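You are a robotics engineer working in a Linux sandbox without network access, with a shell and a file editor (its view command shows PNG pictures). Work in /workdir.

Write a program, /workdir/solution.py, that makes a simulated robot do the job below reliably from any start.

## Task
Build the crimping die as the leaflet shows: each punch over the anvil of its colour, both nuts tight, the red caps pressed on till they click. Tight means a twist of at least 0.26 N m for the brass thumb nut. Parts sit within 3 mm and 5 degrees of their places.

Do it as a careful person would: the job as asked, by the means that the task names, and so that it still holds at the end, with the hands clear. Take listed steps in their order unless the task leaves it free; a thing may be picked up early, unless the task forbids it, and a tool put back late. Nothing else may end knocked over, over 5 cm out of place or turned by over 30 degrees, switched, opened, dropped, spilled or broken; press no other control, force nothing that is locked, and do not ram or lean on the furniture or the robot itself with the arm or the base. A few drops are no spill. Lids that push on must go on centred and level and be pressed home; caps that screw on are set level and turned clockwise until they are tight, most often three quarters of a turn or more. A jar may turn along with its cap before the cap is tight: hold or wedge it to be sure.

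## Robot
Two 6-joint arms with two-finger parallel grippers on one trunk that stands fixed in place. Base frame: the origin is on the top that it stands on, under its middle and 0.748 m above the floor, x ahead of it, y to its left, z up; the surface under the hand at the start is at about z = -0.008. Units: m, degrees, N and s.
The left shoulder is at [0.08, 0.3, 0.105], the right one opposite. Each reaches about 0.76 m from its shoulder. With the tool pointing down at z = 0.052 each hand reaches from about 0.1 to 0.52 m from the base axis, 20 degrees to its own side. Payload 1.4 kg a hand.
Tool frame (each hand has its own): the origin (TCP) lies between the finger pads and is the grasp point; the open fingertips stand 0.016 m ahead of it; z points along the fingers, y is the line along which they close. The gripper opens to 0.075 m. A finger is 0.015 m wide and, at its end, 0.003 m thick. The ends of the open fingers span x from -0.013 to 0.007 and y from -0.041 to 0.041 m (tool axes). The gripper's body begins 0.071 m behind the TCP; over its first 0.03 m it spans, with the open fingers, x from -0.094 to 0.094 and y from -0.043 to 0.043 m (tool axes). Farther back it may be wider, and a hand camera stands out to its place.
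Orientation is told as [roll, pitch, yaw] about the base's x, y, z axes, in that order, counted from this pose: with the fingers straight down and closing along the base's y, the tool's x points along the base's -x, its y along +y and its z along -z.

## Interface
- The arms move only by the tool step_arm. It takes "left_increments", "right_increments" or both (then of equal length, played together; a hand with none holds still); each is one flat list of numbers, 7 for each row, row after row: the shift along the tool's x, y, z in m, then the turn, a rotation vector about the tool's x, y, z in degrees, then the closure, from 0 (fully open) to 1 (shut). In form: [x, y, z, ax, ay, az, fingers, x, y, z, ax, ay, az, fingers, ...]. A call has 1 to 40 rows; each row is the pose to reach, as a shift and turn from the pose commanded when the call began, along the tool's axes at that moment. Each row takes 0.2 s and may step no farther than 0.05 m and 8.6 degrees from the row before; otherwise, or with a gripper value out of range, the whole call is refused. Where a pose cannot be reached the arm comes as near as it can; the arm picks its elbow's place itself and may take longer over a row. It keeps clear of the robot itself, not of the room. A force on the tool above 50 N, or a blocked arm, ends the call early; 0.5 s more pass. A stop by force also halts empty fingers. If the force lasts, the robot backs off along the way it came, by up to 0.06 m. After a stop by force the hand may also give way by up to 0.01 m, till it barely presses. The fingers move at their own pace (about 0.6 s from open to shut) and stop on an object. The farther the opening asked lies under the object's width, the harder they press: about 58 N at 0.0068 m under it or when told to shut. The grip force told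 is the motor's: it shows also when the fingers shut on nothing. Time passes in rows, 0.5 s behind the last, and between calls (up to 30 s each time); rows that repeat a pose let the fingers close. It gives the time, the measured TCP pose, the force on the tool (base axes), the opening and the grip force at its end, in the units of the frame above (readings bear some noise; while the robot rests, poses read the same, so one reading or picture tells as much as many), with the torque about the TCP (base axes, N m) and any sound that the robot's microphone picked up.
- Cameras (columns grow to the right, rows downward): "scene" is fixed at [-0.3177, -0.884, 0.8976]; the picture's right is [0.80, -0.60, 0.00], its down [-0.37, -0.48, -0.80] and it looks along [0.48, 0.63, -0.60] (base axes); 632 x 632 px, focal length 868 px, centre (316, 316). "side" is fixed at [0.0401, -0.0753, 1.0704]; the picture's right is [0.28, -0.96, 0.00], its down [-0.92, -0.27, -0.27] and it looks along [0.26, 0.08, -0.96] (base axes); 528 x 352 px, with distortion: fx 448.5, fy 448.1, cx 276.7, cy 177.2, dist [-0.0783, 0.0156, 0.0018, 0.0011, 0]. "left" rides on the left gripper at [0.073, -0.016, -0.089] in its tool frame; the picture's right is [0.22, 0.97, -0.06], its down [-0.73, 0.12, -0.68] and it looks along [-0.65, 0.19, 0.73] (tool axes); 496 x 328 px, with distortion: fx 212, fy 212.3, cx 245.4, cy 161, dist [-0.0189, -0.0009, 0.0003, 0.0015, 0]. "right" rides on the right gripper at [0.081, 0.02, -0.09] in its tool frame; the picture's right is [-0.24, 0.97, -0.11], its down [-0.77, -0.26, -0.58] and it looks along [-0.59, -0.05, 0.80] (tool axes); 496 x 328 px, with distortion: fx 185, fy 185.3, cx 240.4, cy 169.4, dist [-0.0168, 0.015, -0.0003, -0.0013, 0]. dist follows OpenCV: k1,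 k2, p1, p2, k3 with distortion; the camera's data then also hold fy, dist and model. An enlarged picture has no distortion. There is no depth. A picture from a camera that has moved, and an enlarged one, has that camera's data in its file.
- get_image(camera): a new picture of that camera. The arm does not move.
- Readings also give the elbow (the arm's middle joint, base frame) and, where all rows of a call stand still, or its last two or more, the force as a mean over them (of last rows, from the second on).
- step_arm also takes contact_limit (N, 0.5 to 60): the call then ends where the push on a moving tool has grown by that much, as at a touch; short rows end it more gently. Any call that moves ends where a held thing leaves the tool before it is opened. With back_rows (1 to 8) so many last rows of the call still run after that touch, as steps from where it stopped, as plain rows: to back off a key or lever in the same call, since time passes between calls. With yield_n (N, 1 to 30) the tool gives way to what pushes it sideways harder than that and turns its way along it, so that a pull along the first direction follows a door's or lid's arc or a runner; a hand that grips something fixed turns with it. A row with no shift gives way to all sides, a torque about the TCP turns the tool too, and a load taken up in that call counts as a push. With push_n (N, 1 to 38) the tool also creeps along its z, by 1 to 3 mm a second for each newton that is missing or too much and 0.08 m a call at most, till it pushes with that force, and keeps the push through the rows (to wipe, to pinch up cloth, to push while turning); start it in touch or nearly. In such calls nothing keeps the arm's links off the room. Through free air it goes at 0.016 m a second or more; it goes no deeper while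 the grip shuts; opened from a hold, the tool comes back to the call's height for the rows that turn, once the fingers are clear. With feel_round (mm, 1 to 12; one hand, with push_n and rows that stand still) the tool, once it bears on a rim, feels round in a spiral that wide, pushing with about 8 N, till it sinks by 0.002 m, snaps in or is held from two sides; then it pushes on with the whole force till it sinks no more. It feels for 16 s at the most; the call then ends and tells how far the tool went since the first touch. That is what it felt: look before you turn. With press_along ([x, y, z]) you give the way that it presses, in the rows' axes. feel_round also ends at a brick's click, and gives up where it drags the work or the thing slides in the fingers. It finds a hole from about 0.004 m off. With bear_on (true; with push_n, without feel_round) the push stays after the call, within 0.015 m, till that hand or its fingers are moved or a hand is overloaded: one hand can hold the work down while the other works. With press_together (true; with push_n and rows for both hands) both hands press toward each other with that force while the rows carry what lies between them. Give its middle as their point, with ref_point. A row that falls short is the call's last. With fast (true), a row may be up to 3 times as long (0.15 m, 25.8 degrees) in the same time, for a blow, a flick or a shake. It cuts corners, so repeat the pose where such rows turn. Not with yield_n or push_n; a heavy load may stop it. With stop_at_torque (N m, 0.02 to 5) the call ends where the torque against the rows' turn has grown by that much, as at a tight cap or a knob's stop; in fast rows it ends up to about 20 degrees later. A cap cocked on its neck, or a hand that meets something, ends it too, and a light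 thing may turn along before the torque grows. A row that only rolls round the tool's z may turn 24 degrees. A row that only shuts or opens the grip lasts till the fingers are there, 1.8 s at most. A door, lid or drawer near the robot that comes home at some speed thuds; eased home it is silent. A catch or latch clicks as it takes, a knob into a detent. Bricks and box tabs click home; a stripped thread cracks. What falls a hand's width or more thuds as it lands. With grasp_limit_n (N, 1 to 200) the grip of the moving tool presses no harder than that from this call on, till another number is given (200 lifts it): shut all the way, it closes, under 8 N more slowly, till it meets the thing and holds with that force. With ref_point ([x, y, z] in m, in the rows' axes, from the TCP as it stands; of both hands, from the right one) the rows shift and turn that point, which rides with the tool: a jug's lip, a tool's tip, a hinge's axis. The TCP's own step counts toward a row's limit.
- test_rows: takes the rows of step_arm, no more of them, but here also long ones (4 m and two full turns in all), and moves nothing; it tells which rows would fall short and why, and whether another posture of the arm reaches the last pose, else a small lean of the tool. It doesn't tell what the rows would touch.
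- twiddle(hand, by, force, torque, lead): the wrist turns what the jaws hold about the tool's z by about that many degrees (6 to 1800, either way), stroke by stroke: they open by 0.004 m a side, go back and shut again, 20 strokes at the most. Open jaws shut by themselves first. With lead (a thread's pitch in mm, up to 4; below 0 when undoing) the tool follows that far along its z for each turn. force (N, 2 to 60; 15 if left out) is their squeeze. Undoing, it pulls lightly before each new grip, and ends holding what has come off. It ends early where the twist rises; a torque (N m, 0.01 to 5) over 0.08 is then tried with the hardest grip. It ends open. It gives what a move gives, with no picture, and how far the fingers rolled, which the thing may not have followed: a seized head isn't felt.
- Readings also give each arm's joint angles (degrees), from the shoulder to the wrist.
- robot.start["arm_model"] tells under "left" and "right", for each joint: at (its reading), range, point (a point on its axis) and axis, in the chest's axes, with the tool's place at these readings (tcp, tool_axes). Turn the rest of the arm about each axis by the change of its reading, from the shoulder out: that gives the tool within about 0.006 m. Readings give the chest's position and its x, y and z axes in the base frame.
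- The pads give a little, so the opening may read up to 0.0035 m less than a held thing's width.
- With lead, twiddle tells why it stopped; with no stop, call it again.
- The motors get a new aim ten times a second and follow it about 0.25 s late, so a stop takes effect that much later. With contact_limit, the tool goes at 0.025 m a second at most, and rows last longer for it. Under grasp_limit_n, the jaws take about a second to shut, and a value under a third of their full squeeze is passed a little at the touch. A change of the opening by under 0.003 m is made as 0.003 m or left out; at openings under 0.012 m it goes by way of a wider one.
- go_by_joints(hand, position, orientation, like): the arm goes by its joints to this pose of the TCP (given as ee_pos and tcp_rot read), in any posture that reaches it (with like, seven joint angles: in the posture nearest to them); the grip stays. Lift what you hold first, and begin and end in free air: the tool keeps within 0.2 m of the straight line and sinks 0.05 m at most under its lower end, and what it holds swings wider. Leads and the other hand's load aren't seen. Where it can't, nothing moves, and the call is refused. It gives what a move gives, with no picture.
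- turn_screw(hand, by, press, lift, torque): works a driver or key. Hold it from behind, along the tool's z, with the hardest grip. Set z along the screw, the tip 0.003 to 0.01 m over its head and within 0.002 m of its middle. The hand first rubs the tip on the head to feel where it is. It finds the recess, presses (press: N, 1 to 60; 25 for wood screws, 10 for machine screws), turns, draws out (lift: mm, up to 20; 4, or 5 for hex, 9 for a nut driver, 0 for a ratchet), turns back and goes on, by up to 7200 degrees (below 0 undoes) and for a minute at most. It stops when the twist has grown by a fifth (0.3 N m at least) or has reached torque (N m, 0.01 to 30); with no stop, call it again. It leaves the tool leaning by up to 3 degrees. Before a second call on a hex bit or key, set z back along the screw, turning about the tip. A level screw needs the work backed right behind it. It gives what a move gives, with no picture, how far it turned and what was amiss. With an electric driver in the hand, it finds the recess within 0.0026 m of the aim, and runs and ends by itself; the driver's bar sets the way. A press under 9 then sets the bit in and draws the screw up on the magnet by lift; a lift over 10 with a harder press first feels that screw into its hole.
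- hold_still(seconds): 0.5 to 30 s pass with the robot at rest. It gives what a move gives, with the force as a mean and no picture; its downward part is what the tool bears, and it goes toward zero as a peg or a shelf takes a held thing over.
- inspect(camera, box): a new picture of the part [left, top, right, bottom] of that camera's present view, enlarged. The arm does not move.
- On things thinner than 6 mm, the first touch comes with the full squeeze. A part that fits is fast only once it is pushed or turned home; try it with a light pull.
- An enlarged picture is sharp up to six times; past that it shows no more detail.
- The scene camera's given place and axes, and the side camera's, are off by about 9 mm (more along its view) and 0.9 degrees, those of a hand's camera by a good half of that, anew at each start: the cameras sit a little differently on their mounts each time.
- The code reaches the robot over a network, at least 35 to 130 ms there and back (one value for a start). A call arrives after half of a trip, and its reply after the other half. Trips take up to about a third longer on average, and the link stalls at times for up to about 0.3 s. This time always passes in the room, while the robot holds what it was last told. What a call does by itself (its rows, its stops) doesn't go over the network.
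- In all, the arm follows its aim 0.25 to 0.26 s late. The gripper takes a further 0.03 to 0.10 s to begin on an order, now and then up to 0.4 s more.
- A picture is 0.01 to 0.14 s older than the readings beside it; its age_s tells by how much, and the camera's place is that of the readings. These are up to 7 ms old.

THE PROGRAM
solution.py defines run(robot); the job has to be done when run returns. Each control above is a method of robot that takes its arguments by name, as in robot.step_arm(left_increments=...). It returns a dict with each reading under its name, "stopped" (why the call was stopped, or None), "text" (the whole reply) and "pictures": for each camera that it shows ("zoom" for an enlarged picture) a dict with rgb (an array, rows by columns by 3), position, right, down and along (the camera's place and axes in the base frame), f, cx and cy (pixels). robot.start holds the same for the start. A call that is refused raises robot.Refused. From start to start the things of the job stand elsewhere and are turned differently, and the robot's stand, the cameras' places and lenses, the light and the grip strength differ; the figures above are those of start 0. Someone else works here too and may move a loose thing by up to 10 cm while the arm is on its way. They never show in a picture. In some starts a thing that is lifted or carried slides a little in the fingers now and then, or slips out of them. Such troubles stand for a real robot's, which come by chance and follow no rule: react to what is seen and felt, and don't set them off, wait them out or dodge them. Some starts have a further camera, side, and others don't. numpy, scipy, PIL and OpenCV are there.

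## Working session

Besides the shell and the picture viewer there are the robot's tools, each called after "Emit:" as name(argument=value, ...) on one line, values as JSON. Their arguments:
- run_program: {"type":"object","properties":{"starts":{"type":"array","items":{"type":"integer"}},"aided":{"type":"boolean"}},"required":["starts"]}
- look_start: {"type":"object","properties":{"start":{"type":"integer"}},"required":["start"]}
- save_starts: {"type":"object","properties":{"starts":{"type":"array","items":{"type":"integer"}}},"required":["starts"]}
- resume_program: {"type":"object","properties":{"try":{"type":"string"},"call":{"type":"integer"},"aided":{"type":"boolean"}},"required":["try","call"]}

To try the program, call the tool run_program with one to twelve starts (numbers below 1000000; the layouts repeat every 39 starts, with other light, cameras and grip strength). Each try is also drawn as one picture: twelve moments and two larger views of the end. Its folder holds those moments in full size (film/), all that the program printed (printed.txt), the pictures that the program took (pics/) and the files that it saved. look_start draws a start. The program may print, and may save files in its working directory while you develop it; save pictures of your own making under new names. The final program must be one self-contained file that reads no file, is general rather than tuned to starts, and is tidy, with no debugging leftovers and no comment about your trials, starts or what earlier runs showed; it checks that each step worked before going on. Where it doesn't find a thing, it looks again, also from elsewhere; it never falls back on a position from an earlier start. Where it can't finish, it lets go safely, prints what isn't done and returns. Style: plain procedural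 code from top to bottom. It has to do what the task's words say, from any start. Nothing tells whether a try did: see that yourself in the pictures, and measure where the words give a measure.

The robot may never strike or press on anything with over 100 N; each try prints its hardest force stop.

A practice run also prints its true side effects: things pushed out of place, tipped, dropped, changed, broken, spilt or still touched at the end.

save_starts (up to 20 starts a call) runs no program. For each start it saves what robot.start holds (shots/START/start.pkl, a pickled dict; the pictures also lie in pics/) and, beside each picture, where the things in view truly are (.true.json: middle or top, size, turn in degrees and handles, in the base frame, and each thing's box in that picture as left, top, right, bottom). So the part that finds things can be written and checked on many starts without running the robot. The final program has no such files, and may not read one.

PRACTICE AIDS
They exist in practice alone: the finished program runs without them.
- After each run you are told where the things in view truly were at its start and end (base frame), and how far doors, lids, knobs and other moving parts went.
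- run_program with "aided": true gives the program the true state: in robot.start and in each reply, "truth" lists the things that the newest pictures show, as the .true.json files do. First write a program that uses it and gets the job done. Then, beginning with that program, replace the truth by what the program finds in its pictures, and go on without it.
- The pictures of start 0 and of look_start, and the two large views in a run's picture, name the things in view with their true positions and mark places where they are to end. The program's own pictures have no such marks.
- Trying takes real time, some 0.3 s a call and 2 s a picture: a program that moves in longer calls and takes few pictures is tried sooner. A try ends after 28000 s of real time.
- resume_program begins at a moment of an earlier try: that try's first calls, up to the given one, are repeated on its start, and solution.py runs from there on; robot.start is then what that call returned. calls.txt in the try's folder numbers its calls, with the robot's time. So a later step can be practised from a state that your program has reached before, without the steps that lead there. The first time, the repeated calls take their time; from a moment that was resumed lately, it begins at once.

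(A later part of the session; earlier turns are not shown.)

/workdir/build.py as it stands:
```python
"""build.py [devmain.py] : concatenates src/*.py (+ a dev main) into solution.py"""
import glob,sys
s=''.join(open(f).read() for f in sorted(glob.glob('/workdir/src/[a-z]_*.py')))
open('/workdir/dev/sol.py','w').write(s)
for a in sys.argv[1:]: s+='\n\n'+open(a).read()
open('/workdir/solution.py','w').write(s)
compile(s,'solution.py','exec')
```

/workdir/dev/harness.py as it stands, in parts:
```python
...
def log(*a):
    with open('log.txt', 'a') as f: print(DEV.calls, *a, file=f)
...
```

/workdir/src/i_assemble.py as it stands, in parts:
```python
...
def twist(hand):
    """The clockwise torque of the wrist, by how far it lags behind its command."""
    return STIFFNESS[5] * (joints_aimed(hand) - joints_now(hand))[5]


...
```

Emit:
run_program(starts=[6,7])

```text
start 6: the program ran to its end; ended at 923 s after 835 calls; force stops 0; side effects: none; picture: runs/031_start6/film.png
truly, at the start (base frame, m): die shoe middle [0.326, 0.163, 0.039], turned -90.0 degrees; black anvil middle [0.232, 0.135, 0.006], turned -56.0 degrees; black punch middle [0.235, 0.247, 0.01], turned -13.0 degrees; gold anvil middle [0.336, 0.375, 0.006], turned -160.0 degrees; gold punch middle [0.241, -0.103, 0.01], turned -141.0 degrees; white terminal guide middle [0.182, 0.579, -0.001], turned -36.0 degrees; stop collar middle [0.403, 0.609, -0.001], turned 159.0 degrees; green die spring middle [0.323, 0.495, 0.007], turned -119.0 degrees; stop collar middle [0.378, 0.285, -0.001], turned 7.0 degrees; green die spring middle [0.134, 0.412, 0.007], turned -74.0 degrees; blue punch plate middle [0.423, 0.494, 0.011], turned -94.0 degrees; clamp bridge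 middle [0.124, -0.075, 0.004], turned -106.0 degrees; brass thumb nut middle [0.171, 0.126, -0.001], turned 146.0 degrees; red pillar cap middle [0.18, -0.181, -0.003], turned 154.0 degrees; brass thumb nut middle [0.3, -0.121, -0.001], turned -13.0 degrees; red pillar cap middle [0.345, -0.23, -0.003], turned -5.0 degrees
truly, at the end (base frame, m): die shoe middle [0.326, 0.163, 0.039], turned -90.0 degrees; black anvil middle [0.325, 0.177, 0.018], turned -90.0 degrees; black punch middle [0.326, 0.177, 0.067], turned -91.0 degrees; gold anvil middle [0.326, 0.149, 0.018], turned 90.0 degrees; gold punch middle [0.326, 0.15, 0.067], turned -91.0 degrees; white terminal guide middle [0.292, 0.163, 0.018], turned 90.0 degrees; stop collar middle [0.326, 0.229, 0.018], turned 93.0 degrees; green die spring middle [0.325, 0.229, 0.044], turned -171.0 degrees; stop collar middle [0.325, 0.097, 0.018], turned -13.0 degrees; green die spring middle [0.326, 0.096, 0.044], turned -117.0 degrees; blue punch plate middle [0.326, 0.163, 0.081], turned 89.0 degrees; clamp bridge middle [0.326, 0.164, 0.09], turned -91.0 degrees; brass thumb nut middle [0.326, 0.198, 0.102], turned -31.0 degrees; red pillar cap middle [0.18, -0.181, -0.003], turned 154.0 degrees; brass thumb nut middle [0.3, -0.121, -0.001], turned -13.0 degrees; red pillar cap middle [0.345, -0.23, -0.003], turned -5.0 degrees
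Not done: nut, nut, cap, cap

start 7: the program ran to its end; ended at 317 s after 375 calls; force stops 0; side effects: none; picture: runs/031_start7/film.png
truly, at the start (base frame, m): die shoe middle [0.307, 0.175, 0.041], turned 82.0 degrees; black anvil middle [0.11, 0.065, 0.008], turned 161.0 degrees; black punch middle [0.325, 0.006, 0.013], turned 39.0 degrees; gold anvil middle [0.287, 0.429, 0.008], turned -2.0 degrees; gold punch middle [0.301, -0.071, 0.013], turned -70.0 degrees; white terminal guide middle [0.223, 0.417, 0.002], turned -151.0 degrees; stop collar middle [0.189, 0.121, 0.002], turned 137.0 degrees; green die spring middle [0.203, 0.617, 0.009], turned -148.0 degrees; stop collar middle [0.485, 0.483, 0.002], turned 128.0 degrees; green die spring middle [0.417, 0.342, 0.009], turned -53.0 degrees; blue punch plate middle [0.436, 0.234, 0.013], turned -96.0 degrees; clamp bridge middle [0.117, -0.168, 0.007], turned 174.0 degrees; brass thumb nut middle [0.239, -0.013, 0.002], turned 19.0 degrees; red pillar cap middle [0.416, -0.113, 0.0], turned 153.0 degrees; red pillar cap middle [0.144, 0.514, 0.0], turned -90.0 degrees; leaflet middle [0.588, 0.072, 0.117], turned -84.0 degrees
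truly, at the end (base frame, m): die shoe middle [0.307, 0.175, 0.041], turned 82.0 degrees; black anvil middle [0.108, 0.04, 0.004], turned 170.0 degrees; black punch middle [0.325, 0.006, 0.013], turned 39.0 degrees; gold anvil middle [0.287, 0.429, 0.008], turned -2.0 degrees; gold punch middle [0.301, -0.071, 0.013], turned -70.0 degrees; white terminal guide middle [0.223, 0.417, 0.002], turned -151.0 degrees; stop collar middle [0.189, 0.121, 0.002], turned 137.0 degrees; green die spring middle [0.203, 0.617, 0.009], turned -148.0 degrees; stop collar middle [0.485, 0.483, 0.002], turned 128.0 degrees; green die spring middle [0.417, 0.342, 0.009], turned -53.0 degrees; blue punch plate middle [0.436, 0.234, 0.013], turned -96.0 degrees; clamp bridge middle [0.117, -0.168, 0.007], turned 174.0 degrees; brass thumb nut middle [0.239, -0.013, 0.002], turned 19.0 degrees; brass thumb nut middle [0.201, -0.245, 0.002], turned -47.0 degrees; red pillar cap middle [0.144, 0.514, 0.0], turned -90.0 degrees
Not done: black anvil, gold anvil, guide, collar, collar, spring, spring, plate, black punch, gold punch, bridge, nut, nut, cap, cap
```

```bash
cd /workdir && cat > dev/brief.sh <<'E'
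#!/bin/bash
for d in /workdir/runs/$1*; do echo "== $(basename $d)"; grep -E "${2:-FAILED|SEARCH|SETDOWN|END|REFUSED|TEXT|missing \['}" $d/log.txt | grep -v -E "torque grew|heard: snap$" | cut -c1-${3:-170} | head -${4:-25}; done
E
chmod +x dev/brief.sh; dev/brief.sh 031 "FAILED|SEARCH|SETDOWN|END|REFUSED|TEXT|CAL|views|FOUND" 260 40
```

```text
dev/brief.sh: line 2: unexpected EOF while looking for matching `''
```

```bash
cd /workdir && sed -i "s/|missing \\\\\['}/|missing ...}/" dev/brief.sh && cat dev/brief.sh | tail -1 | cut -c1-150; dev/brief.sh 031 "FAILED|SEARCH|SETDOWN|END|REFUSED|TEXT|CAL|views|FOUND" 260 40
```

```text
for d in /workdir/runs/$1*; do echo "== $(basename $d)"; grep -E "${2:-FAILED|SEARCH|SETDOWN|END|REFUSED|TEXT|missing ...}" $d/log.txt | grep -v -E "t
== 031_start6
202   views right [0.82, 0.87, 0.84, 0.87, 0.86]
223   views left [0.86, 0.84, 0.9, 0.85, 0.84, 0.88, 0.89, 0.89, 0.87]
232   views right [0.87, 0.84, 0.83, 0.85]
242 CAL 6 shoe(316,163,-89) 0.977 [0.4 6.3] [3 2 1 1 3 2 2 2 2 2 2 2 2 2 2 3 3 1 2 1 3 2 2 1 2 2 2 2]
242 FOUND ['collar(393,612,21) 0.97', 'collar(368,285,152) 0.96', 'plate(413,495,-93) 0.93', 'nut(161,126,72) 0.93', 'black punch(224,247,168) 0.92', 'cap(339,-228,82) 0.88', 'cap(173,-180,8) 0.87', 'nut(291,-120,103) 0.85', 'block(387,-34,86 tilt 89) 0.97', '
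630   FAILED follow
670   FAILED draw_tight
673   FAILED tighten
683   FAILED follow
723   FAILED draw_tight
726   FAILED tighten
736   FAILED follow
776   FAILED draw_tight
779   FAILED tighten
789   FAILED follow
829   FAILED draw_tight
832   FAILED tighten
835 END 11 1595 45 922
== 031_start7
202   views right [0.88, 0.84, 0.88, 0.9, 0.97]
223   views left [0.83, 0.9, 0.86, 0.87, 0.87, 0.78, 0.85, 0.95, 0.87]
232   views right [0.93, 0.92, 0.88, 0.94]
242 CAL 5 shoe(303,178,82) 0.953 [6.5 0.2] [ 2  2  2  2 31  3  3  2  3  3  3  3  2  2  3  2  3  1  1  1  2  3  1  1  2  1  1]
242 FOUND ['block(418,-18,41) 0.96', 'collar(184,123,116) 0.94', 'nut(200,-243,53) 0.94', 'collar(478,488,105) 0.92', 'cap(416,-109,91) 0.90', 'cap(137,517,31) 0.88', 'gold punch(299,-66,110) 0.87', 'plate(431,238,84) 0.87', 'black anvil(106,67,162) 0.86', 'gu
254   TEXT step_arm stopped in row 6 (left hand): the held thing left the tool; the commanded pose is now the measured one
255   FAILED follow
255   FAILED take
258 SEARCH black anvil(107,67,-18)
273 FOUND ['black anvil(104,40,-9 tilt 89) 0.81'] missing []
273 SEARCH black anvil(104,40,-9 tilt 89)
288 FOUND ['black anvil(103,41,-9 tilt 89) 0.70'] missing []
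288 SEARCH black anvil(103,41,-9 tilt 89)
302 FOUND ['black anvil(104,41,-9 tilt 89) 0.75'] missing []
302 SEARCH black anvil(104,41,-9 tilt 89)
316 FOUND ['black anvil(102,41,-9 tilt 89) 0.73'] missing []
316 SEARCH black anvil(102,41,-9 tilt 89)
330 FOUND ['black anvil(104,41,-8 tilt 89) 0.81'] missing []
330 SEARCH black anvil(104,41,-8 tilt 89)
344 FOUND ['black anvil(103,40,-9 tilt 89) 0.82'] missing []
344 SEARCH black anvil(103,40,-9 tilt 89)
358 FOUND ['black anvil(102,41,-8 tilt 89) 0.75'] missing []
358 SEARCH black anvil(102,41,-8 tilt 89)
372 FOUND ['black anvil(103,41,-9 tilt 89) 0.77'] missing []
375 END 0 313 47 317
```

```bash
cd /workdir; sed -n '/JOB/,/SEARCH/p' runs/031_start7/log.txt | head -12 | cut -c1-170; sed -n '250,257p' runs/031_start7/calls.txt | cut -c1-200; sed -n '/JOB nut/,/^630/p' runs/031_start6/log.txt | cut -c1-150; awk '$1>=630' runs/031_start6/log.txt | grep -E "twist|DRAW" | awk '{printf "%s/%s ", $3,$4; if($2=="DRAW") print $5,$6}'
```

```text
243 JOB black anvil(106,67,162) left cost 1.5 width 21.0 lean 7 [-75.  -1. 129.  46.   5.  57.]
245   fit#0 black anvil q 0.84 shown 1.00 [ 0.88 -0.7  -0.47 -0.05  0.1  -0.24]
247   fit#1 black anvil q 0.85 shown 1.00 [ 0.34  0.1  -0.3  -0.25  0.21 -0.08]
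253   fit#2 black anvil held q 0.95 shown 0.65 [ 0.41 -0.02  0.03 -0.35  0.63 -0.11]
254   TEXT step_arm stopped in row 6 (left hand): the held thing left the tool; the commanded pose is now the measured one
255   FAILED follow
255   FAILED take
255   width 0.0 46.3
258 SEARCH black anvil(107,67,-18)
250 235.5 s step_arm
251 236.7 s step_arm
252 237.9 s step_arm
253 238.1 s inspect
254 239.8 s step_arm
255 240.7 s go_by_joints
256 241.9 s step_arm
257 243.8 s step_arm
540 JOB nut(161,126,72) left cost 1.4 width 23.5 lean 0 [-59.   1. 131.  48.  -2.  -4.]
542   fit#102 nut q 0.75 shown 1.00 [ 1.05  0.43 -0.21 -0.02 -0.    0.08]
544   fit#103 nut q 0.65 shown 1.00 [-0.35  0.58  0.23 -0.19  0.05 -0.64]
550   fit#104 nut held q 0.73 shown 0.70 [ 0.21  0.18  0.15  0.09 -0.52  0.03]
551   width 0.0232 56.6
553   fit#105 shoe q 0.78 shown 0.42 [-0.57 -0.08  0.12  0.02  0.    0.01]
554   fit#106 nut held q 0.66 shown 0.70 [-0.07  0.13  0.06 -0.02  0.07  0.01]
555    at [ 0.09  1.52 16.92] lag -2.9 [1.8, -0.9, -0.4] 0.0232
556   fit#107 nut held q 0.68 shown 0.70 [-0.24  0.11  0.2  -0.    0.22 -0.  ]
557   fit#108 shoe q 0.79 shown 0.42 [-0.01 -0.11  0.16  0.06 -0.07 -0.01]
557   fit#109 plate q 0.92 shown 0.58 [ 0.26  0.07 -0.26 -0.18 -0.03  0.1 ]
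558   fit#110 plate q 0.76 shown 0.07 [ 0.03 -0.13  0.    0.12  0.02  0.01]
559    at [-0.31 -0.22 12.83] lag -1.9 [1.8, -1.2, -0.2] 0.0232
560    at [-0.47 -0.39 12.92] lag -1.0 [0.3, -0.1, 0.7] 0.0232
561    at [0.74 0.59 5.42] lag 0.5 [-0.3, 0.3, -1.2] 0.0232
562    at [0.   0.85 5.39] lag 0.5 [0.3, -1.1, 1.2] 0.0232
565   fit#111 nut q 0.56 shown 1.00 [-0.26  0.9   0.71  0.43  0.08  0.51]
568   fit#112 shoe q 0.93 shown 0.19 [ 0.13  0.18  0.07 -0.02 -0.    0.13]
569   fit#113 shoe q 0.94 shown 0.20 [ 0.   -0.02  0.21 -0.   -0.08  0.01]
569   fit#114 plate q 0.53 shown 0.24 [ 0.71 -0.03 -0.07  0.01 -0.02 -0.72]
570   fit#115 plate q 0.85 shown 0.08 [ 0.01  0.28  0.03  0.22 -0.01  0.09]
576    twist -0.08 0.05 0.0232
582    twist -0.12 0.07 0.0232
588    twist 0.00 0.03 0.0232
594    twist -0.05 0.08 0.0232
600    twist -0.03 0.08 0.0232
606    twist -0.01 0.05 0.0232
612    twist -0.01 0.04 0.0232
618    twist -0.10 0.04 0.0231
624    twist -0.01 0.07 0.0231
629   TEXT step_arm stopped in row 8 (left hand): the torque grew by the amount asked; the commanded pose is now the measured one
630   FAILED follow
left/33 lean 0
0.01/0.06 -0.19/0.16 -0.30/0.21 -0.34/0.24 -0.34/0.46 -0.37/0.35 -0.44/0.39 -0.45/0.42 -0.49/0.47 -0.61/0.57 -0.62/0.51 -0.65/0.60 -0.66/0.74 -0.70/0.63 -0.77/0.68 -0.69/0.64 -0.67/0.65 -0.61/0.54 -0.57/0.42 -0.50/0.37 -0.37/0.32 -0.38/0.26 -0.34/0.31 -0.42/0.32 -0.55/0.49 -0.65/0.56 -0.70/0.67 -0.75/0.74 -0.70/0.69 -0.62/0.60 -0.62/0.52 -0.60/0.49 -0.44/0.46 -0.39/0.35 -0.35/0.27 -0.36/0.29 -0.38/0.33 left/33 lean 0
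-0.05/-0.03 -0.33/0.29 -0.62/0.66 -0.68/0.65 -0.67/0.74 -0.66/0.64 -0.57/0.64 -0.53/0.57 -0.52/0.49 -0.46/0.43 -0.43/0.31 -0.34/0.28 -0.35/0.35 -0.45/0.39 -0.59/0.62 -0.71/0.60 -0.72/0.71 -0.78/0.65 -0.67/0.63 -0.59/0.57 -0.59/0.62 -0.52/0.43 -0.44/0.47 -0.39/0.36 -0.29/0.27 -0.37/0.32 -0.46/0.39 -0.60/0.65 -0.73/0.62 -0.76/0.68 -0.76/0.75 -0.73/0.59 -0.63/0.54 -0.56/0.49 -0.47/0.50 -0.42/0.40 -0.36/0.28 left/33 lean 0
0.02/0.02 -0.21/0.22 -0.42/0.47 -0.59/0.48 -0.59/0.50 -0.77/0.62 -0.76/0.71 -0.71/0.71 -0.60/0.58 -0.56/0.52 -0.53/0.48 -0.53/0.49 -0.47/0.33 -0.35/0.34 -0.39/0.34 -0.42/0.28 -0.55/0.45 -0.65/0.54 -0.75/0.67 -0.79/0.82 -0.79/0.62 -0.65/0.70 -0.59/0.53 -0.60/0.45 -0.46/0.43 -0.41/0.43 -0.31/0.22 -0.31/0.35 -0.39/0.38 -0.51/0.57 -0.65/0.57 -0.73/0.76 -0.83/0.69 -0.71/0.73 -0.66/0.56 -0.62/0.49 -0.54/0.49 left/33 lean 0
-0.03/0.06 -0.25/0.25 -0.29/0.33 -0.35/0.26 -0.37/0.34 -0.42/0.38 -0.59/0.55 -0.62/0.80 -0.71/0.81 -0.72/0.79 -0.65/0.65 -0.62/0.63 -0.64/0.55 -0.52/0.55 -0.47/0.42 -0.38/0.35 -0.33/0.27 -0.41/0.35 -0.48/0.32 -0.62/0.54 -0.72/0.60 -0.82/0.68 -0.77/0.68 -0.66/0.70 -0.60/0.64 -0.58/0.52 -0.54/0.43 -0.49/0.41 -0.37/0.38 -0.39/0.29 -0.36/0.30 -0.50/0.43 -0.58/0.53 -0.72/0.65 -0.76/0.84 -0.80/0.65 -0.70/0.63 
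```

```bash
cd /workdir && sed -i 's/return STIFFNESS\[5\] \* (joints_aimed(hand) - joints_now(hand))\[5\]/return STIFFNESS[5] * (joints_now(hand) - joints_aimed(hand))[5]/' src/i_assemble.py && python3 build.py dev/harness.py
```

```text
(no output)
```

Emit:
run_program(starts=[0,1,2,5,9,10,11,12,13,14,15,17])

```text
start 0: the program did not end by itself; ended at 184 s after 242 calls; force stops 0; side effects: none; picture: runs/032_start0/film.png
truly, at the start (base frame, m): die shoe middle [0.282, -0.013, 0.043], turned -95.0 degrees; black anvil middle [0.314, 0.403, 0.008], turned -134.0 degrees; black punch middle [0.437, -0.226, 0.013], turned 137.0 degrees; gold anvil middle [0.374, 0.22, 0.008], turned -53.0 degrees; gold punch middle [0.535, -0.215, 0.013], turned -7.0 degrees; white terminal guide middle [0.308, 0.192, 0.001], turned -68.0 degrees; stop collar middle [0.141, 0.14, 0.001], turned 162.0 degrees; green die spring middle [0.238, 0.181, 0.009], turned 164.0 degrees; stop collar middle [0.177, 0.069, 0.001], turned -36.0 degrees; green die spring middle [0.27, 0.114, 0.009], turned 8.0 degrees; blue punch plate middle [0.383, -0.074, 0.013], turned 84.0 degrees; clamp bridge middle [0.371, -0.415, 0.006], turned -62.0 degrees; brass thumb nut middle [0.321, 0.114, 0.001], turned -58.0 degrees; red pillar cap middle [0.144, -0.069, -0.001], turned 71.0 degrees; brass thumb nut middle [0.242, -0.207, 0.001], turned -78.0 degrees; red pillar cap middle [0.259, -0.137, -0.001], turned 137.0 degrees
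truly, at the end (base frame, m): die shoe middle [0.282, -0.013, 0.043], turned -95.0 degrees; black anvil middle [0.314, 0.403, 0.008], turned -134.0 degrees; black punch middle [0.437, -0.226, 0.013], turned 137.0 degrees; gold anvil middle [0.374, 0.22, 0.008], turned -53.0 degrees; gold punch middle [0.535, -0.215, 0.013], turned -7.0 degrees; white terminal guide middle [0.308, 0.192, 0.001], turned -68.0 degrees; stop collar middle [0.141, 0.14, 0.001], turned 162.0 degrees; green die spring middle [0.238, 0.181, 0.009], turned 164.0 degrees; stop collar middle [0.177, 0.069, 0.001], turned -36.0 degrees; green die spring middle [0.27, 0.114, 0.009], turned 8.0 degrees; blue punch plate middle [0.383, -0.074, 0.013], turned 84.0 degrees; clamp bridge middle [0.371, -0.415, 0.006], turned -62.0 degrees; brass thumb nut middle [0.321, 0.114, 0.001], turned -58.0 degrees; red pillar cap middle [0.144, -0.069, -0.001], turned 71.0 degrees; brass thumb nut middle [0.242, -0.207, 0.001], turned -78.0 degrees; red pillar cap middle [0.259, -0.137, -0.001], turned 137.0 degrees

start 1: the program ran to its end; ended at 1560 s after 1262 calls; force stops 0; side effects: none; picture: runs/032_start1/film.png
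truly, at the start (base frame, m): die shoe middle [0.149, 0.11, 0.04], turned 175.0 degrees; black anvil middle [0.384, 0.182, 0.008], turned -22.0 degrees; black punch middle [0.298, -0.089, 0.012], turned 85.0 degrees; gold anvil middle [0.38, 0.32, 0.008], turned 135.0 degrees; gold punch middle [0.468, -0.019, 0.012], turned -158.0 degrees; white terminal guide middle [0.153, 0.463, 0.001], turned 13.0 degrees; stop collar middle [0.041, -0.102, 0.001], turned -3.0 degrees; green die spring middle [0.274, 0.356, 0.009], turned -45.0 degrees; stop collar middle [0.337, 0.093, 0.001], turned 33.0 degrees; green die spring middle [0.468, 0.36, 0.009], turned -30.0 degrees; blue punch plate middle [0.233, -0.064, 0.013], turned 99.0 degrees; clamp bridge middle [0.216, -0.266, 0.006], turned 143.0 degrees; brass thumb nut middle [0.405, 0.294, 0.001], turned -59.0 degrees; red pillar cap middle [0.466, -0.139, 0.0], turned 119.0 degrees; brass thumb nut middle [0.373, 0.022, 0.001], turned -16.0 degrees; red pillar cap middle [0.445, -0.295, 0.0], turned -8.0 degrees
truly, at the end (base frame, m): die shoe middle [0.149, 0.11, 0.04], turned 175.0 degrees; black anvil middle [0.162, 0.11, 0.019], turned 174.0 degrees; black punch middle [0.162, 0.109, 0.067], turned 174.0 degrees; gold anvil middle [0.135, 0.112, 0.019], turned 175.0 degrees; gold punch middle [0.135, 0.112, 0.067], turned 174.0 degrees; white terminal guide middle [0.152, 0.143, 0.02], turned -6.0 degrees; stop collar middle [0.084, 0.117, 0.02], turned -45.0 degrees; green die spring middle [0.214, 0.105, 0.045], turned -110.0 degrees; stop collar middle [0.213, 0.104, 0.02], turned 38.0 degrees; green die spring middle [0.084, 0.116, 0.045], turned -103.0 degrees; blue punch plate middle [0.148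, 0.111, 0.081], turned 174.0 degrees; clamp bridge middle [0.148, 0.111, 0.09], turned 174.0 degrees; brass thumb nut middle [0.182, 0.107, 0.102], turned -34.0 degrees; red pillar cap middle [0.085, 0.117, 0.087], turned -98.0 degrees; brass thumb nut middle [0.115, 0.114, 0.102], turned 18.0 degrees; red pillar cap middle [0.213, 0.104, 0.087], turned 9.0 degrees
The die is built.

start 2: the program ran to its end; ended at 1297 s after 943 calls; force stops 0; side effects: none; picture: runs/032_start2/film.png
truly, at the start (base frame, m): die shoe middle [0.3, 0.069, 0.045], turned -89.0 degrees; black anvil middle [0.382, 0.086, 0.013], turned -54.0 degrees; black punch middle [0.39, 0.171, 0.017], turned -66.0 degrees; gold anvil middle [0.308, 0.31, 0.013], turned -63.0 degrees; gold punch middle [0.303, -0.183, 0.017], turned 114.0 degrees; white terminal guide middle [0.429, 0.146, 0.006], turned 92.0 degrees; stop collar middle [0.22, 0.101, 0.006], turned -74.0 degrees; green die spring middle [0.507, 0.45, 0.014], turned 77.0 degrees; stop collar middle [0.152, 0.328, 0.006], turned -122.0 degrees; green die spring middle [0.228, 0.235, 0.014], turned -170.0 degrees; blue punch plate middle [0.473, 0.329, 0.018], turned 112.0 degrees; clamp bridge middle [0.114, 0.067, 0.011], turned -63.0 degrees; brass thumb nut middle [0.245, -0.135, 0.006], turned 170.0 degrees; red pillar cap middle [0.336, 0.393, 0.004], turned 5.0 degrees; brass thumb nut middle [0.207, -0.245, 0.006], turned 75.0 degrees; red pillar cap middle [0.131, -0.114, 0.004], turned 29.0 degrees
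truly, at the end (base frame, m): die shoe middle [0.301, 0.069, 0.045], turned -89.0 degrees; black anvil middle [0.3, 0.082, 0.024], turned -89.0 degrees; black punch middle [0.301, 0.083, 0.072], turned -90.0 degrees; gold anvil middle [0.301, 0.056, 0.024], turned -89.0 degrees; gold punch middle [0.301, 0.056, 0.072], turned 90.0 degrees; white terminal guide middle [0.268, 0.069, 0.025], turned 91.0 degrees; stop collar middle [0.299, 0.134, 0.025], turned -25.0 degrees; green die spring middle [0.302, 0.004, 0.05], turned 22.0 degrees; stop collar middle [0.302, 0.004, 0.025], turned 15.0 degrees; green die spring middle [0.3, 0.134, 0.05], turned 136.0 degrees; blue punch plate middle [0.301, 0.069, 0.086], turned 90.0 degrees; clamp bridge middle [0.301, 0.07, 0.094], turned -90.0 degrees; brass thumb nut middle [0.3, 0.104, 0.107], turned 165.0 degrees; red pillar cap middle [0.3, 0.134, 0.092], turned 63.0 degrees; brass thumb nut middle [0.301, 0.035, 0.107], turned 138.0 degrees; red pillar cap middle [0.301, 0.005, 0.092], turned 38.0 degrees
The die is built.

start 5: the program did not end by itself; ended at 183 s after 242 calls; force stops 0; side effects: none; picture: runs/032_start5/film.png
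truly, at the start (base frame, m): die shoe middle [0.238, 0.134, 0.046], turned 157.0 degrees; black anvil middle [0.387, 0.019, 0.012], turned -56.0 degrees; black punch middle [0.081, 0.04, 0.016], turned 129.0 degrees; gold anvil middle [0.234, 0.285, 0.012], turned 50.0 degrees; gold punch middle [0.42, -0.153, 0.016], turned -24.0 degrees; stop collar middle [0.453, 0.053, 0.004], turned 29.0 degrees; green die spring middle [0.144, 0.273, 0.013], turned -161.0 degrees; stop collar middle [0.194, -0.251, 0.004], turned 0.0 degrees; green die spring middle [0.229, 0.228, 0.013], turned 64.0 degrees; blue punch plate middle [0.396, 0.332, 0.017], turned 92.0 degrees; clamp bridge middle [0.309, -0.071, 0.01], turned 141.0 degrees; brass thumb nut middle [0.25, -0.162, 0.004], turned 41.0 degrees; red pillar cap middle [0.249, 0.358, 0.002], turned -64.0 degrees; brass thumb nut middle [0.33, 0.588, 0.004], turned 84.0 degrees; red pillar cap middle [0.341, 0.201, 0.002], turned -131.0 degrees; leaflet middle [0.605, 0.18, 0.124], turned -84.0 degrees
truly, at the end (base frame, m): die shoe middle [0.238, 0.134, 0.046], turned 157.0 degrees; black anvil middle [0.387, 0.019, 0.012], turned -56.0 degrees; black punch middle [0.081, 0.04, 0.016], turned 129.0 degrees; gold anvil middle [0.234, 0.285, 0.012], turned 50.0 degrees; gold punch middle [0.42, -0.153, 0.016], turned -24.0 degrees; white terminal guide middle [0.125, 0.423, 0.004], turned -173.0 degrees; stop collar middle [0.453, 0.053, 0.004], turned 29.0 degrees; green die spring middle [0.144, 0.273, 0.013], turned -161.0 degrees; stop collar middle [0.194, -0.251, 0.004], turned 0.0 degrees; green die spring middle [0.229, 0.228, 0.013], turned 64.0 degrees; blue punch plate middle [0.396, 0.332, 0.017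], turned 92.0 degrees; clamp bridge middle [0.309, -0.071, 0.01], turned 141.0 degrees; red pillar cap middle [0.249, 0.358, 0.002], turned -64.0 degrees; brass thumb nut middle [0.33, 0.588, 0.004], turned 84.0 degrees; red pillar cap middle [0.341, 0.201, 0.002], turned -131.0 degrees

start 9: the program ran to its end; ended at 1244 s after 863 calls; force stops 0; side effects: none; picture: runs/032_start9/film.png
truly, at the start (base frame, m): die shoe middle [0.375, -0.257, 0.048], turned -91.0 degrees; black anvil middle [0.182, -0.246, 0.014], turned 113.0 degrees; black punch middle [0.466, -0.371, 0.018], turned 179.0 degrees; gold anvil middle [0.386, -0.049, 0.014], turned -85.0 degrees; gold punch middle [0.28, -0.409, 0.018], turned -156.0 degrees; white terminal guide middle [0.268, -0.262, 0.007], turned 141.0 degrees; stop collar middle [0.208, -0.185, 0.007], turned 59.0 degrees; green die spring middle [0.444, 0.158, 0.015], turned -77.0 degrees; stop collar middle [0.27, -0.364, 0.007], turned 99.0 degrees; green die spring middle [0.267, 0.115, 0.015], turned -155.0 degrees; blue punch plate middle [0.475, -0.207, 0.019], turned 97.0 degrees; clamp bridge middle [0.156, -0.436, 0.012], turned 22.0 degrees; brass thumb nut middle [0.338, 0.004, 0.007], turned -158.0 degrees; red pillar cap middle [0.44, -0.06, 0.005], turned -30.0 degrees; brass thumb nut middle [0.327, -0.426, 0.007], turned -7.0 degrees; red pillar cap middle [0.2, -0.347, 0.005], turned -137.0 degrees
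truly, at the end (base frame, m): die shoe middle [0.375, -0.257, 0.048], turned -91.0 degrees; black anvil middle [0.375, -0.244, 0.026], turned 89.0 degrees; black punch middle [0.374, -0.243, 0.076], turned -91.0 degrees; gold anvil middle [0.375, -0.271, 0.026], turned -91.0 degrees; gold punch middle [0.374, -0.271, 0.076], turned -91.0 degrees; white terminal guide middle [0.34, -0.256, 0.027], turned -91.0 degrees; stop collar middle [0.376, -0.189, 0.027], turned 136.0 degrees; green die spring middle [0.373, -0.326, 0.053], turned 99.0 degrees; stop collar middle [0.374, -0.326, 0.027], turned 113.0 degrees; green die spring middle [0.377, -0.189, 0.053], turned 125.0 degrees; blue punch plate middle [0.374, -0.257, 0.091], turned 89.0 degrees; clamp bridge middle [0.375, -0.258, 0.1], turned 89.0 degrees; brass thumb nut middle [0.374, -0.294, 0.113], turned 134.0 degrees; red pillar cap middle [0.374, -0.326, 0.097], turned -132.0 degrees; brass thumb nut middle [0.375, -0.221, 0.113], turned 21.0 degrees; red pillar cap middle [0.376, -0.189, 0.097], turned -4.0 degrees
The die is built.

start 10: the program did not end by itself; ended at 197 s after 242 calls; force stops 0; side effects: none; picture: runs/032_start10/film.png
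truly, at the start (base frame, m): die shoe middle [0.345, 0.003, 0.042], turned -63.0 degrees; black anvil middle [0.437, 0.361, 0.007], turned 62.0 degrees; black punch middle [0.124, -0.113, 0.011], turned 161.0 degrees; gold anvil middle [0.438, 0.267, 0.007], turned 2.0 degrees; gold punch middle [0.3, -0.269, 0.011], turned 168.0 degrees; white terminal guide middle [0.227, 0.016, 0.0], turned -94.0 degrees; stop collar middle [0.283, 0.328, 0.0], turned -85.0 degrees; green die spring middle [0.294, 0.377, 0.008], turned 139.0 degrees; stop collar middle [0.148, 0.223, 0.0], turned 103.0 degrees; green die spring middle [0.366, 0.357, 0.008], turned -101.0 degrees; blue punch plate middle [0.34, 0.216, 0.012], turned 103.0 degrees; clamp bridge middle [0.185, -0.142, 0.005], turned 77.0 degrees; brass thumb nut middle [0.275, -0.212, 0.0], turned -104.0 degrees; red pillar cap middle [0.367, -0.37, -0.002], turned -136.0 degrees; brass thumb nut middle [0.376, -0.243, 0.0], turned -21.0 degrees; red pillar cap middle [0.5, -0.305, -0.002], turned -87.0 degrees
truly, at the end (base frame, m): die shoe middle [0.345, 0.003, 0.042], turned -63.0 degrees; black anvil middle [0.437, 0.361, 0.007], turned 62.0 degrees; black punch middle [0.124, -0.113, 0.011], turned 161.0 degrees; gold anvil middle [0.438, 0.267, 0.007], turned 2.0 degrees; gold punch middle [0.3, -0.269, 0.011], turned 168.0 degrees; white terminal guide middle [0.227, 0.016, 0.0], turned -94.0 degrees; stop collar middle [0.283, 0.328, 0.0], turned -85.0 degrees; green die spring middle [0.294, 0.377, 0.008], turned 139.0 degrees; stop collar middle [0.148, 0.223, 0.0], turned 103.0 degrees; green die spring middle [0.366, 0.357, 0.008], turned -101.0 degrees; blue punch plate middle [0.34, 0.216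, 0.012], turned 103.0 degrees; clamp bridge middle [0.185, -0.142, 0.005], turned 77.0 degrees; brass thumb nut middle [0.275, -0.212, 0.0], turned -104.0 degrees; red pillar cap middle [0.367, -0.37, -0.002], turned -136.0 degrees; brass thumb nut middle [0.376, -0.243, 0.0], turned -21.0 degrees; red pillar cap middle [0.5, -0.305, -0.002], turned -87.0 degrees

start 11: the program ran to its end; ended at 1359 s after 911 calls; force stops 0; side effects: none; picture: runs/032_start11/film.png
truly, at the start (base frame, m): die shoe middle [0.395, -0.051, 0.04], turned 178.0 degrees; black anvil middle [0.268, 0.06, 0.008], turned 105.0 degrees; black punch middle [0.485, -0.237, 0.012], turned -129.0 degrees; gold anvil middle [0.16, 0.205, 0.008], turned -29.0 degrees; gold punch middle [0.268, -0.193, 0.012], turned 89.0 degrees; white terminal guide middle [0.262, -0.143, 0.001], turned 133.0 degrees; stop collar middle [0.353, -0.411, 0.001], turned -23.0 degrees; green die spring middle [0.322, 0.038, 0.009], turned 126.0 degrees; stop collar middle [0.192, -0.393, 0.001], turned -156.0 degrees; green die spring middle [0.201, -0.009, 0.009], turned 100.0 degrees; blue punch plate middle [0.147, -0.179, 0.012], turned -109.0 degrees; clamp bridge middle [0.523, -0.422, 0.006], turned 12.0 degrees; brass thumb nut middle [0.244, 0.232, 0.001], turned -60.0 degrees; red pillar cap middle [0.398, 0.12, -0.001], turned -17.0 degrees; brass thumb nut middle [0.387, -0.333, 0.001], turned 163.0 degrees; red pillar cap middle [0.383, -0.261, -0.001], turned 113.0 degrees
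truly, at the end (base frame, m): die shoe middle [0.395, -0.052, 0.04], turned 178.0 degrees; black anvil middle [0.407, -0.053, 0.019], turned 178.0 degrees; black punch middle [0.408, -0.053, 0.067], turned 178.0 degrees; gold anvil middle [0.382, -0.051, 0.019], turned -2.0 degrees; gold punch middle [0.381, -0.052, 0.067], turned -2.0 degrees; white terminal guide middle [0.396, -0.02, 0.02], turned 178.0 degrees; stop collar middle [0.459, -0.054, 0.02], turned 14.0 degrees; green die spring middle [0.33, -0.049, 0.045], turned 171.0 degrees; stop collar middle [0.33, -0.049, 0.02], turned -48.0 degrees; green die spring middle [0.459, -0.054, 0.045], turned 69.0 degrees; blue punch plate middle [0.394, -0.052, 0.081], turned -2.0 degrees; clamp bridge middle [0.394, -0.053, 0.089], turned -2.0 degrees; brass thumb nut middle [0.36, -0.051, 0.101], turned -76.0 degrees; red pillar cap middle [0.33, -0.05, 0.086], turned -146.0 degrees; brass thumb nut middle [0.428, -0.053, 0.101], turned 99.0 degrees; red pillar cap middle [0.459, -0.054, 0.086], turned 126.0 degrees
The die is built.

start 12: the program did not end by itself; ended at 199 s after 242 calls; force stops 0; side effects: none; picture: runs/032_start12/film.png
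truly, at the start (base frame, m): die shoe middle [0.233, 0.003, 0.043], turned -134.0 degrees; black anvil middle [0.303, 0.145, 0.01], turned 30.0 degrees; black punch middle [0.417, 0.092, 0.014], turned -10.0 degrees; gold anvil middle [0.364, 0.322, 0.01], turned -3.0 degrees; gold punch middle [0.323, -0.19, 0.014], turned -45.0 degrees; white terminal guide middle [0.198, 0.335, 0.003], turned -140.0 degrees; stop collar middle [0.329, -0.144, 0.003], turned -173.0 degrees; green die spring middle [0.404, 0.132, 0.011], turned 82.0 degrees; stop collar middle [0.335, 0.114, 0.003], turned 58.0 degrees; green die spring middle [0.448, 0.183, 0.011], turned 28.0 degrees; blue punch plate middle [0.445, -0.018, 0.014], turned 82.0 degrees; clamp bridge middle [0.218, -0.312, 0.008], turned 36.0 degrees; brass thumb nut middle [0.151, -0.467, 0.003], turned -178.0 degrees; red pillar cap middle [0.185, 0.142, 0.001], turned 115.0 degrees; brass thumb nut middle [0.269, -0.163, 0.003], turned 28.0 degrees; red pillar cap middle [0.067, -0.129, 0.001], turned 80.0 degrees
truly, at the end (base frame, m): die shoe middle [0.233, 0.003, 0.043], turned -134.0 degrees; black anvil middle [0.303, 0.145, 0.01], turned 30.0 degrees; black punch middle [0.417, 0.092, 0.014], turned -10.0 degrees; gold anvil middle [0.364, 0.322, 0.01], turned -3.0 degrees; gold punch middle [0.323, -0.19, 0.014], turned -45.0 degrees; white terminal guide middle [0.198, 0.335, 0.003], turned -140.0 degrees; stop collar middle [0.329, -0.144, 0.003], turned -173.0 degrees; green die spring middle [0.404, 0.132, 0.011], turned 82.0 degrees; stop collar middle [0.335, 0.114, 0.003], turned 58.0 degrees; green die spring middle [0.448, 0.183, 0.011], turned 28.0 degrees; blue punch plate middle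 [0.445, -0.018, 0.014], turned 82.0 degrees; clamp bridge middle [0.218, -0.312, 0.008], turned 36.0 degrees; brass thumb nut middle [0.151, -0.467, 0.003], turned -178.0 degrees; red pillar cap middle [0.185, 0.142, 0.001], turned 115.0 degrees; brass thumb nut middle [0.269, -0.163, 0.003], turned 28.0 degrees; red pillar cap middle [0.067, -0.129, 0.001], turned 80.0 degrees

start 13: the program did not end by itself; ended at 191 s after 243 calls; force stops 0; side effects: none; picture: runs/032_start13/film.png
truly, at the start (base frame, m): die shoe middle [0.265, -0.101, 0.04], turned -92.0 degrees; black anvil middle [0.347, 0.151, 0.007], turned -155.0 degrees; black punch middle [0.108, -0.083, 0.012], turned 159.0 degrees; gold anvil middle [0.058, 0.147, 0.007], turned -42.0 degrees; gold punch middle [0.291, -0.255, 0.012], turned 119.0 degrees; white terminal guide middle [0.41, 0.133, 0.001], turned -57.0 degrees; stop collar middle [0.141, 0.08, 0.001], turned 98.0 degrees; green die spring middle [0.362, -0.123, 0.008], turned -13.0 degrees; stop collar middle [0.149, -0.393, 0.001], turned 34.0 degrees; green die spring middle [0.547, 0.266, 0.008], turned -3.0 degrees; blue punch plate middle [0.284, 0.117, 0.012], turned 99.0 degrees; clamp bridge middle [0.215, -0.428, 0.005], turned 71.0 degrees; brass thumb nut middle [0.261, -0.431, 0.001], turned -71.0 degrees; red pillar cap middle [0.413, -0.092, -0.001], turned -26.0 degrees; brass thumb nut middle [0.35, -0.214, 0.001], turned 73.0 degrees; red pillar cap middle [0.126, -0.196, -0.001], turned -152.0 degrees
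truly, at the end (base frame, m): die shoe middle [0.265, -0.101, 0.04], turned -92.0 degrees; black anvil middle [0.347, 0.151, 0.007], turned -155.0 degrees; black punch middle [0.108, -0.083, 0.012], turned 159.0 degrees; gold anvil middle [0.058, 0.147, 0.007], turned -42.0 degrees; gold punch middle [0.291, -0.255, 0.012], turned 119.0 degrees; white terminal guide middle [0.41, 0.133, 0.001], turned -57.0 degrees; stop collar middle [0.141, 0.08, 0.001], turned 98.0 degrees; green die spring middle [0.362, -0.123, 0.008], turned -13.0 degrees; stop collar middle [0.149, -0.393, 0.001], turned 34.0 degrees; green die spring middle [0.547, 0.266, 0.008], turned -3.0 degrees; blue punch plate middle [0.284, 0.117, 0.012], turned 99.0 degrees; clamp bridge middle [0.215, -0.428, 0.005], turned 71.0 degrees; brass thumb nut middle [0.261, -0.431, 0.001], turned -71.0 degrees; red pillar cap middle [0.413, -0.092, -0.001], turned -26.0 degrees; brass thumb nut middle [0.35, -0.214, 0.001], turned 73.0 degrees; red pillar cap middle [0.126, -0.196, -0.001], turned -152.0 degrees

start 14: the program did not end by itself; ended at 202 s after 242 calls; force stops 0; side effects: none; picture: runs/032_start14/film.png
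truly, at the start (base frame, m): die shoe middle [0.293, 0.07, 0.042], turned 93.0 degrees; black anvil middle [0.386, 0.144, 0.008], turned -167.0 degrees; black punch middle [0.178, 0.141, 0.013], turned -150.0 degrees; gold anvil middle [0.376, 0.261, 0.008], turned -53.0 degrees; gold punch middle [0.262, -0.317, 0.013], turned -51.0 degrees; white terminal guide middle [0.127, 0.062, 0.001], turned 8.0 degrees; stop collar middle [0.415, 0.501, 0.001], turned -18.0 degrees; green die spring middle [0.243, 0.25, 0.009], turned 15.0 degrees; stop collar middle [0.34, 0.489, 0.001], turned -99.0 degrees; green die spring middle [0.441, 0.209, 0.009], turned 103.0 degrees; blue punch plate middle [0.452, 0.085, 0.013], turned -85.0 degrees; clamp bridge middle [0.271, -0.125, 0.006], turned 177.0 degrees; brass thumb nut middle [0.533, -0.21, 0.001], turned 155.0 degrees; red pillar cap middle [0.089, -0.113, -0.001], turned -64.0 degrees; brass thumb nut middle [0.137, -0.086, 0.001], turned 62.0 degrees; red pillar cap middle [0.243, -0.172, -0.001], turned 80.0 degrees
truly, at the end (base frame, m): die shoe middle [0.293, 0.07, 0.042], turned 93.0 degrees; black anvil middle [0.386, 0.144, 0.008], turned -167.0 degrees; black punch middle [0.178, 0.141, 0.013], turned -150.0 degrees; gold anvil middle [0.376, 0.261, 0.008], turned -53.0 degrees; gold punch middle [0.262, -0.317, 0.013], turned -51.0 degrees; white terminal guide middle [0.127, 0.062, 0.001], turned 8.0 degrees; stop collar middle [0.415, 0.501, 0.001], turned -18.0 degrees; green die spring middle [0.243, 0.25, 0.009], turned 15.0 degrees; stop collar middle [0.34, 0.489, 0.001], turned -99.0 degrees; green die spring middle [0.441, 0.209, 0.009], turned 103.0 degrees; blue punch plate middle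 [0.452, 0.085, 0.013], turned -85.0 degrees; clamp bridge middle [0.271, -0.125, 0.006], turned 177.0 degrees; brass thumb nut middle [0.533, -0.21, 0.001], turned 155.0 degrees; red pillar cap middle [0.089, -0.113, -0.001], turned -64.0 degrees; brass thumb nut middle [0.137, -0.086, 0.001], turned 62.0 degrees; red pillar cap middle [0.243, -0.172, -0.001], turned 80.0 degrees

start 15: the program did not end by itself; ended at 180 s after 242 calls; force stops 0; side effects: none; picture: runs/032_start15/film.png
truly, at the start (base frame, m): die shoe middle [0.226, 0.035, 0.049], turned 88.0 degrees; black anvil middle [0.368, 0.165, 0.015], turned 177.0 degrees; black punch middle [0.359, -0.365, 0.019], turned 171.0 degrees; gold anvil middle [0.407, 0.282, 0.015], turned -101.0 degrees; gold punch middle [0.456, 0.114, 0.019], turned 74.0 degrees; white terminal guide middle [0.214, 0.395, 0.008], turned 110.0 degrees; stop collar middle [0.316, 0.146, 0.008], turned -103.0 degrees; green die spring middle [0.492, 0.319, 0.016], turned -81.0 degrees; stop collar middle [0.174, 0.239, 0.008], turned 32.0 degrees; green die spring middle [0.325, 0.088, 0.016], turned 90.0 degrees; blue punch plate middle [0.396, 0.008, 0.02], turned 174.0 degrees; clamp bridge middle [0.318, -0.134, 0.013], turned 39.0 degrees; brass thumb nut middle [0.277, -0.242, 0.008], turned -57.0 degrees; red pillar cap middle [0.225, -0.089, 0.006], turned -7.0 degrees; brass thumb nut middle [0.299, -0.304, 0.008], turned -171.0 degrees; red pillar cap middle [0.426, -0.118, 0.006], turned -2.0 degrees
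truly, at the end (base frame, m): die shoe middle [0.226, 0.035, 0.049], turned 88.0 degrees; black anvil middle [0.368, 0.165, 0.015], turned 177.0 degrees; black punch middle [0.359, -0.365, 0.019], turned 171.0 degrees; gold anvil middle [0.407, 0.282, 0.015], turned -101.0 degrees; gold punch middle [0.456, 0.114, 0.019], turned 74.0 degrees; white terminal guide middle [0.214, 0.395, 0.008], turned 110.0 degrees; stop collar middle [0.316, 0.146, 0.008], turned -103.0 degrees; green die spring middle [0.492, 0.319, 0.016], turned -81.0 degrees; stop collar middle [0.174, 0.239, 0.008], turned 32.0 degrees; green die spring middle [0.325, 0.088, 0.016], turned 90.0 degrees; blue punch plate middle [0.396, 0.008, 0.02], turned 174.0 degrees; clamp bridge middle [0.318, -0.134, 0.013], turned 39.0 degrees; brass thumb nut middle [0.277, -0.242, 0.008], turned -57.0 degrees; red pillar cap middle [0.225, -0.089, 0.006], turned -7.0 degrees; brass thumb nut middle [0.299, -0.304, 0.008], turned -171.0 degrees; red pillar cap middle [0.426, -0.118, 0.006], turned -2.0 degrees

start 17: the program ran to its end; ended at 991 s after 1240 calls; force stops 0; side effects: none; picture: runs/032_start17/film.png
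truly, at the start (base frame, m): die shoe middle [0.004, -0.468, 0.043], turned 9.0 degrees; black anvil middle [0.282, 0.045, 0.009], turned 77.0 degrees; black punch middle [0.402, -0.273, 0.014], turned -173.0 degrees; gold anvil middle [0.027, 0.088, 0.009], turned 142.0 degrees; gold punch middle [0.253, -0.478, 0.014], turned 72.0 degrees; white terminal guide middle [0.509, -0.45, 0.002], turned -23.0 degrees; stop collar middle [0.221, -0.356, 0.002], turned 124.0 degrees; green die spring middle [0.369, -0.085, 0.01], turned 90.0 degrees; stop collar middle [0.216, -0.224, 0.002], turned 161.0 degrees; green die spring middle [0.309, 0.001, 0.01], turned -79.0 degrees; blue punch plate middle [0.306, -0.316, 0.014], turned -73.0 degrees; clamp bridge middle [0.36, 0.088, 0.007], turned 125.0 degrees; brass thumb nut middle [0.307, -0.607, 0.002], turned -21.0 degrees; red pillar cap middle [0.261, -0.552, 0.0], turned -35.0 degrees; brass thumb nut middle [0.292, 0.123, 0.002], turned 109.0 degrees; red pillar cap middle [0.091, -0.091, 0.0], turned 44.0 degrees
truly, at the end (base frame, m): die shoe middle [0.004, -0.468, 0.043], turned 9.0 degrees; black anvil middle [0.282, 0.045, 0.009], turned 77.0 degrees; black punch middle [0.402, -0.273, 0.014], turned -173.0 degrees; gold anvil middle [0.027, 0.088, 0.009], turned 142.0 degrees; gold punch middle [0.253, -0.478, 0.014], turned 72.0 degrees; white terminal guide middle [0.509, -0.45, 0.002], turned -23.0 degrees; stop collar middle [0.221, -0.356, 0.002], turned 124.0 degrees; green die spring middle [0.369, -0.085, 0.01], turned 90.0 degrees; stop collar middle [0.216, -0.224, 0.002], turned 161.0 degrees; green die spring middle [0.309, 0.001, 0.01], turned -79.0 degrees; blue punch plate middle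 [0.306, -0.316, 0.014], turned -73.0 degrees; clamp bridge middle [0.36, 0.088, 0.007], turned 125.0 degrees; brass thumb nut middle [0.307, -0.607, 0.002], turned -21.0 degrees; red pillar cap middle [0.261, -0.552, 0.0], turned -35.0 degrees; brass thumb nut middle [0.292, 0.123, 0.002], turned 109.0 degrees; red pillar cap middle [0.091, -0.091, 0.0], turned 44.0 degrees
Not done: black anvil, gold anvil, guide, collar, collar, spring, spring, plate, black punch, gold punch, bridge, nut, nut, cap, cap
```

```bash
cd /workdir; dev/brief.sh 032 "" 150 14
```

```text
== 032_start0
== 032_start1
242 FOUND ['collar(342,95,123) 0.92', 'gold anvil(385,321,134) 0.91', 'black anvil(389,184,158) 0.89', 'nut(378,23,141) 0.87', 'cap(451,-294,72) 0.87'
535 SEARCH collar(314,-91,169 tilt 89)
551 FOUND [] missing ['collar']
560 FOUND [] missing ['collar']
568 FOUND [] missing ['collar']
771   TEXT test_rows left hand would fall short: row 4, 5, 6, 7, 8, 9, 10, 11, 12, 13, 14 (row 4: the arm would meet the robot's body; short by 0.033 
771   FAILED admitted
772   TEXT test_rows left hand would fall short: row 3, 4, 5, 6, 7, 8, 9, 10, 11, 12, 13, 14 (row 3: the arm would meet the robot's body; short by 0.0
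772   FAILED admitted
773   TEXT test_rows left hand would fall short: row 4, 5, 6, 7, 8, 9, 10, 11, 12, 13, 14 (row 4: the arm would meet the robot's body; short by 0.028 
773   FAILED admitted
901   TEXT test_rows left hand would fall short: row 8, 9, 10, 11, 12, 13, 14 (row 8: joint 6 at its end (1 is at the shoulder); short by 0.007 m and 
901   FAILED admitted
941 SETDOWN
== 032_start10
== 032_start11
253   FAILED hover
253   FAILED insert
253 SETDOWN
261 SEARCH black anvil(240,50,0)
311   TEXT test_rows left hand would fall short: row 12, 13, 14 (row 12: the arm would meet the robot's body; short by 0.014 m and 0.0 degrees; anothe
311   FAILED admitted
312   TEXT test_rows left hand would fall short: row 11, 12, 13, 14 (row 11: the arm would meet the robot's body; short by 0.003 m and 0.0 degrees; an
312   FAILED admitted
313   TEXT test_rows left hand would fall short: row 11, 12, 13, 14 (row 11: the arm would meet the robot's body; short by 0.003 m and 0.0 degrees; an
313   FAILED admitted
683   FAILED follow
819   FAILED follow
847   TEXT step_arm stopped in row 1 (right hand): the held thing left the tool; the commanded pose is now the measured one
848   FAILED follow
== 032_start12
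== 032_start13
== 032_start14
== 032_start15
== 032_start17
211   FAILED travel
215   FAILED calibrate
423   FAILED calibrate
822   FAILED calibrate
1028   FAILED calibrate
1237   FAILED calibrate
1240 END 0 1322 111 991
== 032_start2
477   FAILED hover
477   FAILED insert
477 SETDOWN
485 SEARCH black punch(400,170,-45)
511   FAILED hover
511   FAILED insert
511 SETDOWN
519 SEARCH black punch(400,169,45)
544   FAILED hover
544   FAILED insert
544 SETDOWN
552 SEARCH black punch(420,169,44)
735   FAILED follow
857   FAILED follow
== 032_start5
== 032_start9
242   TEXT test_rows right hand would fall short: row 10, 11, 12, 13, 14 (row 10: the arm would meet the robot's body; short by 0.006 m and 0.0 degree
242   FAILED admitted
415 SETDOWN
645   FAILED follow
754   FAILED follow
794   TEXT step_arm stopped in row 1 (right hand): the held thing left the tool; the commanded pose is now the measured one
795   FAILED follow
863 END 15 2269 82 1244
```

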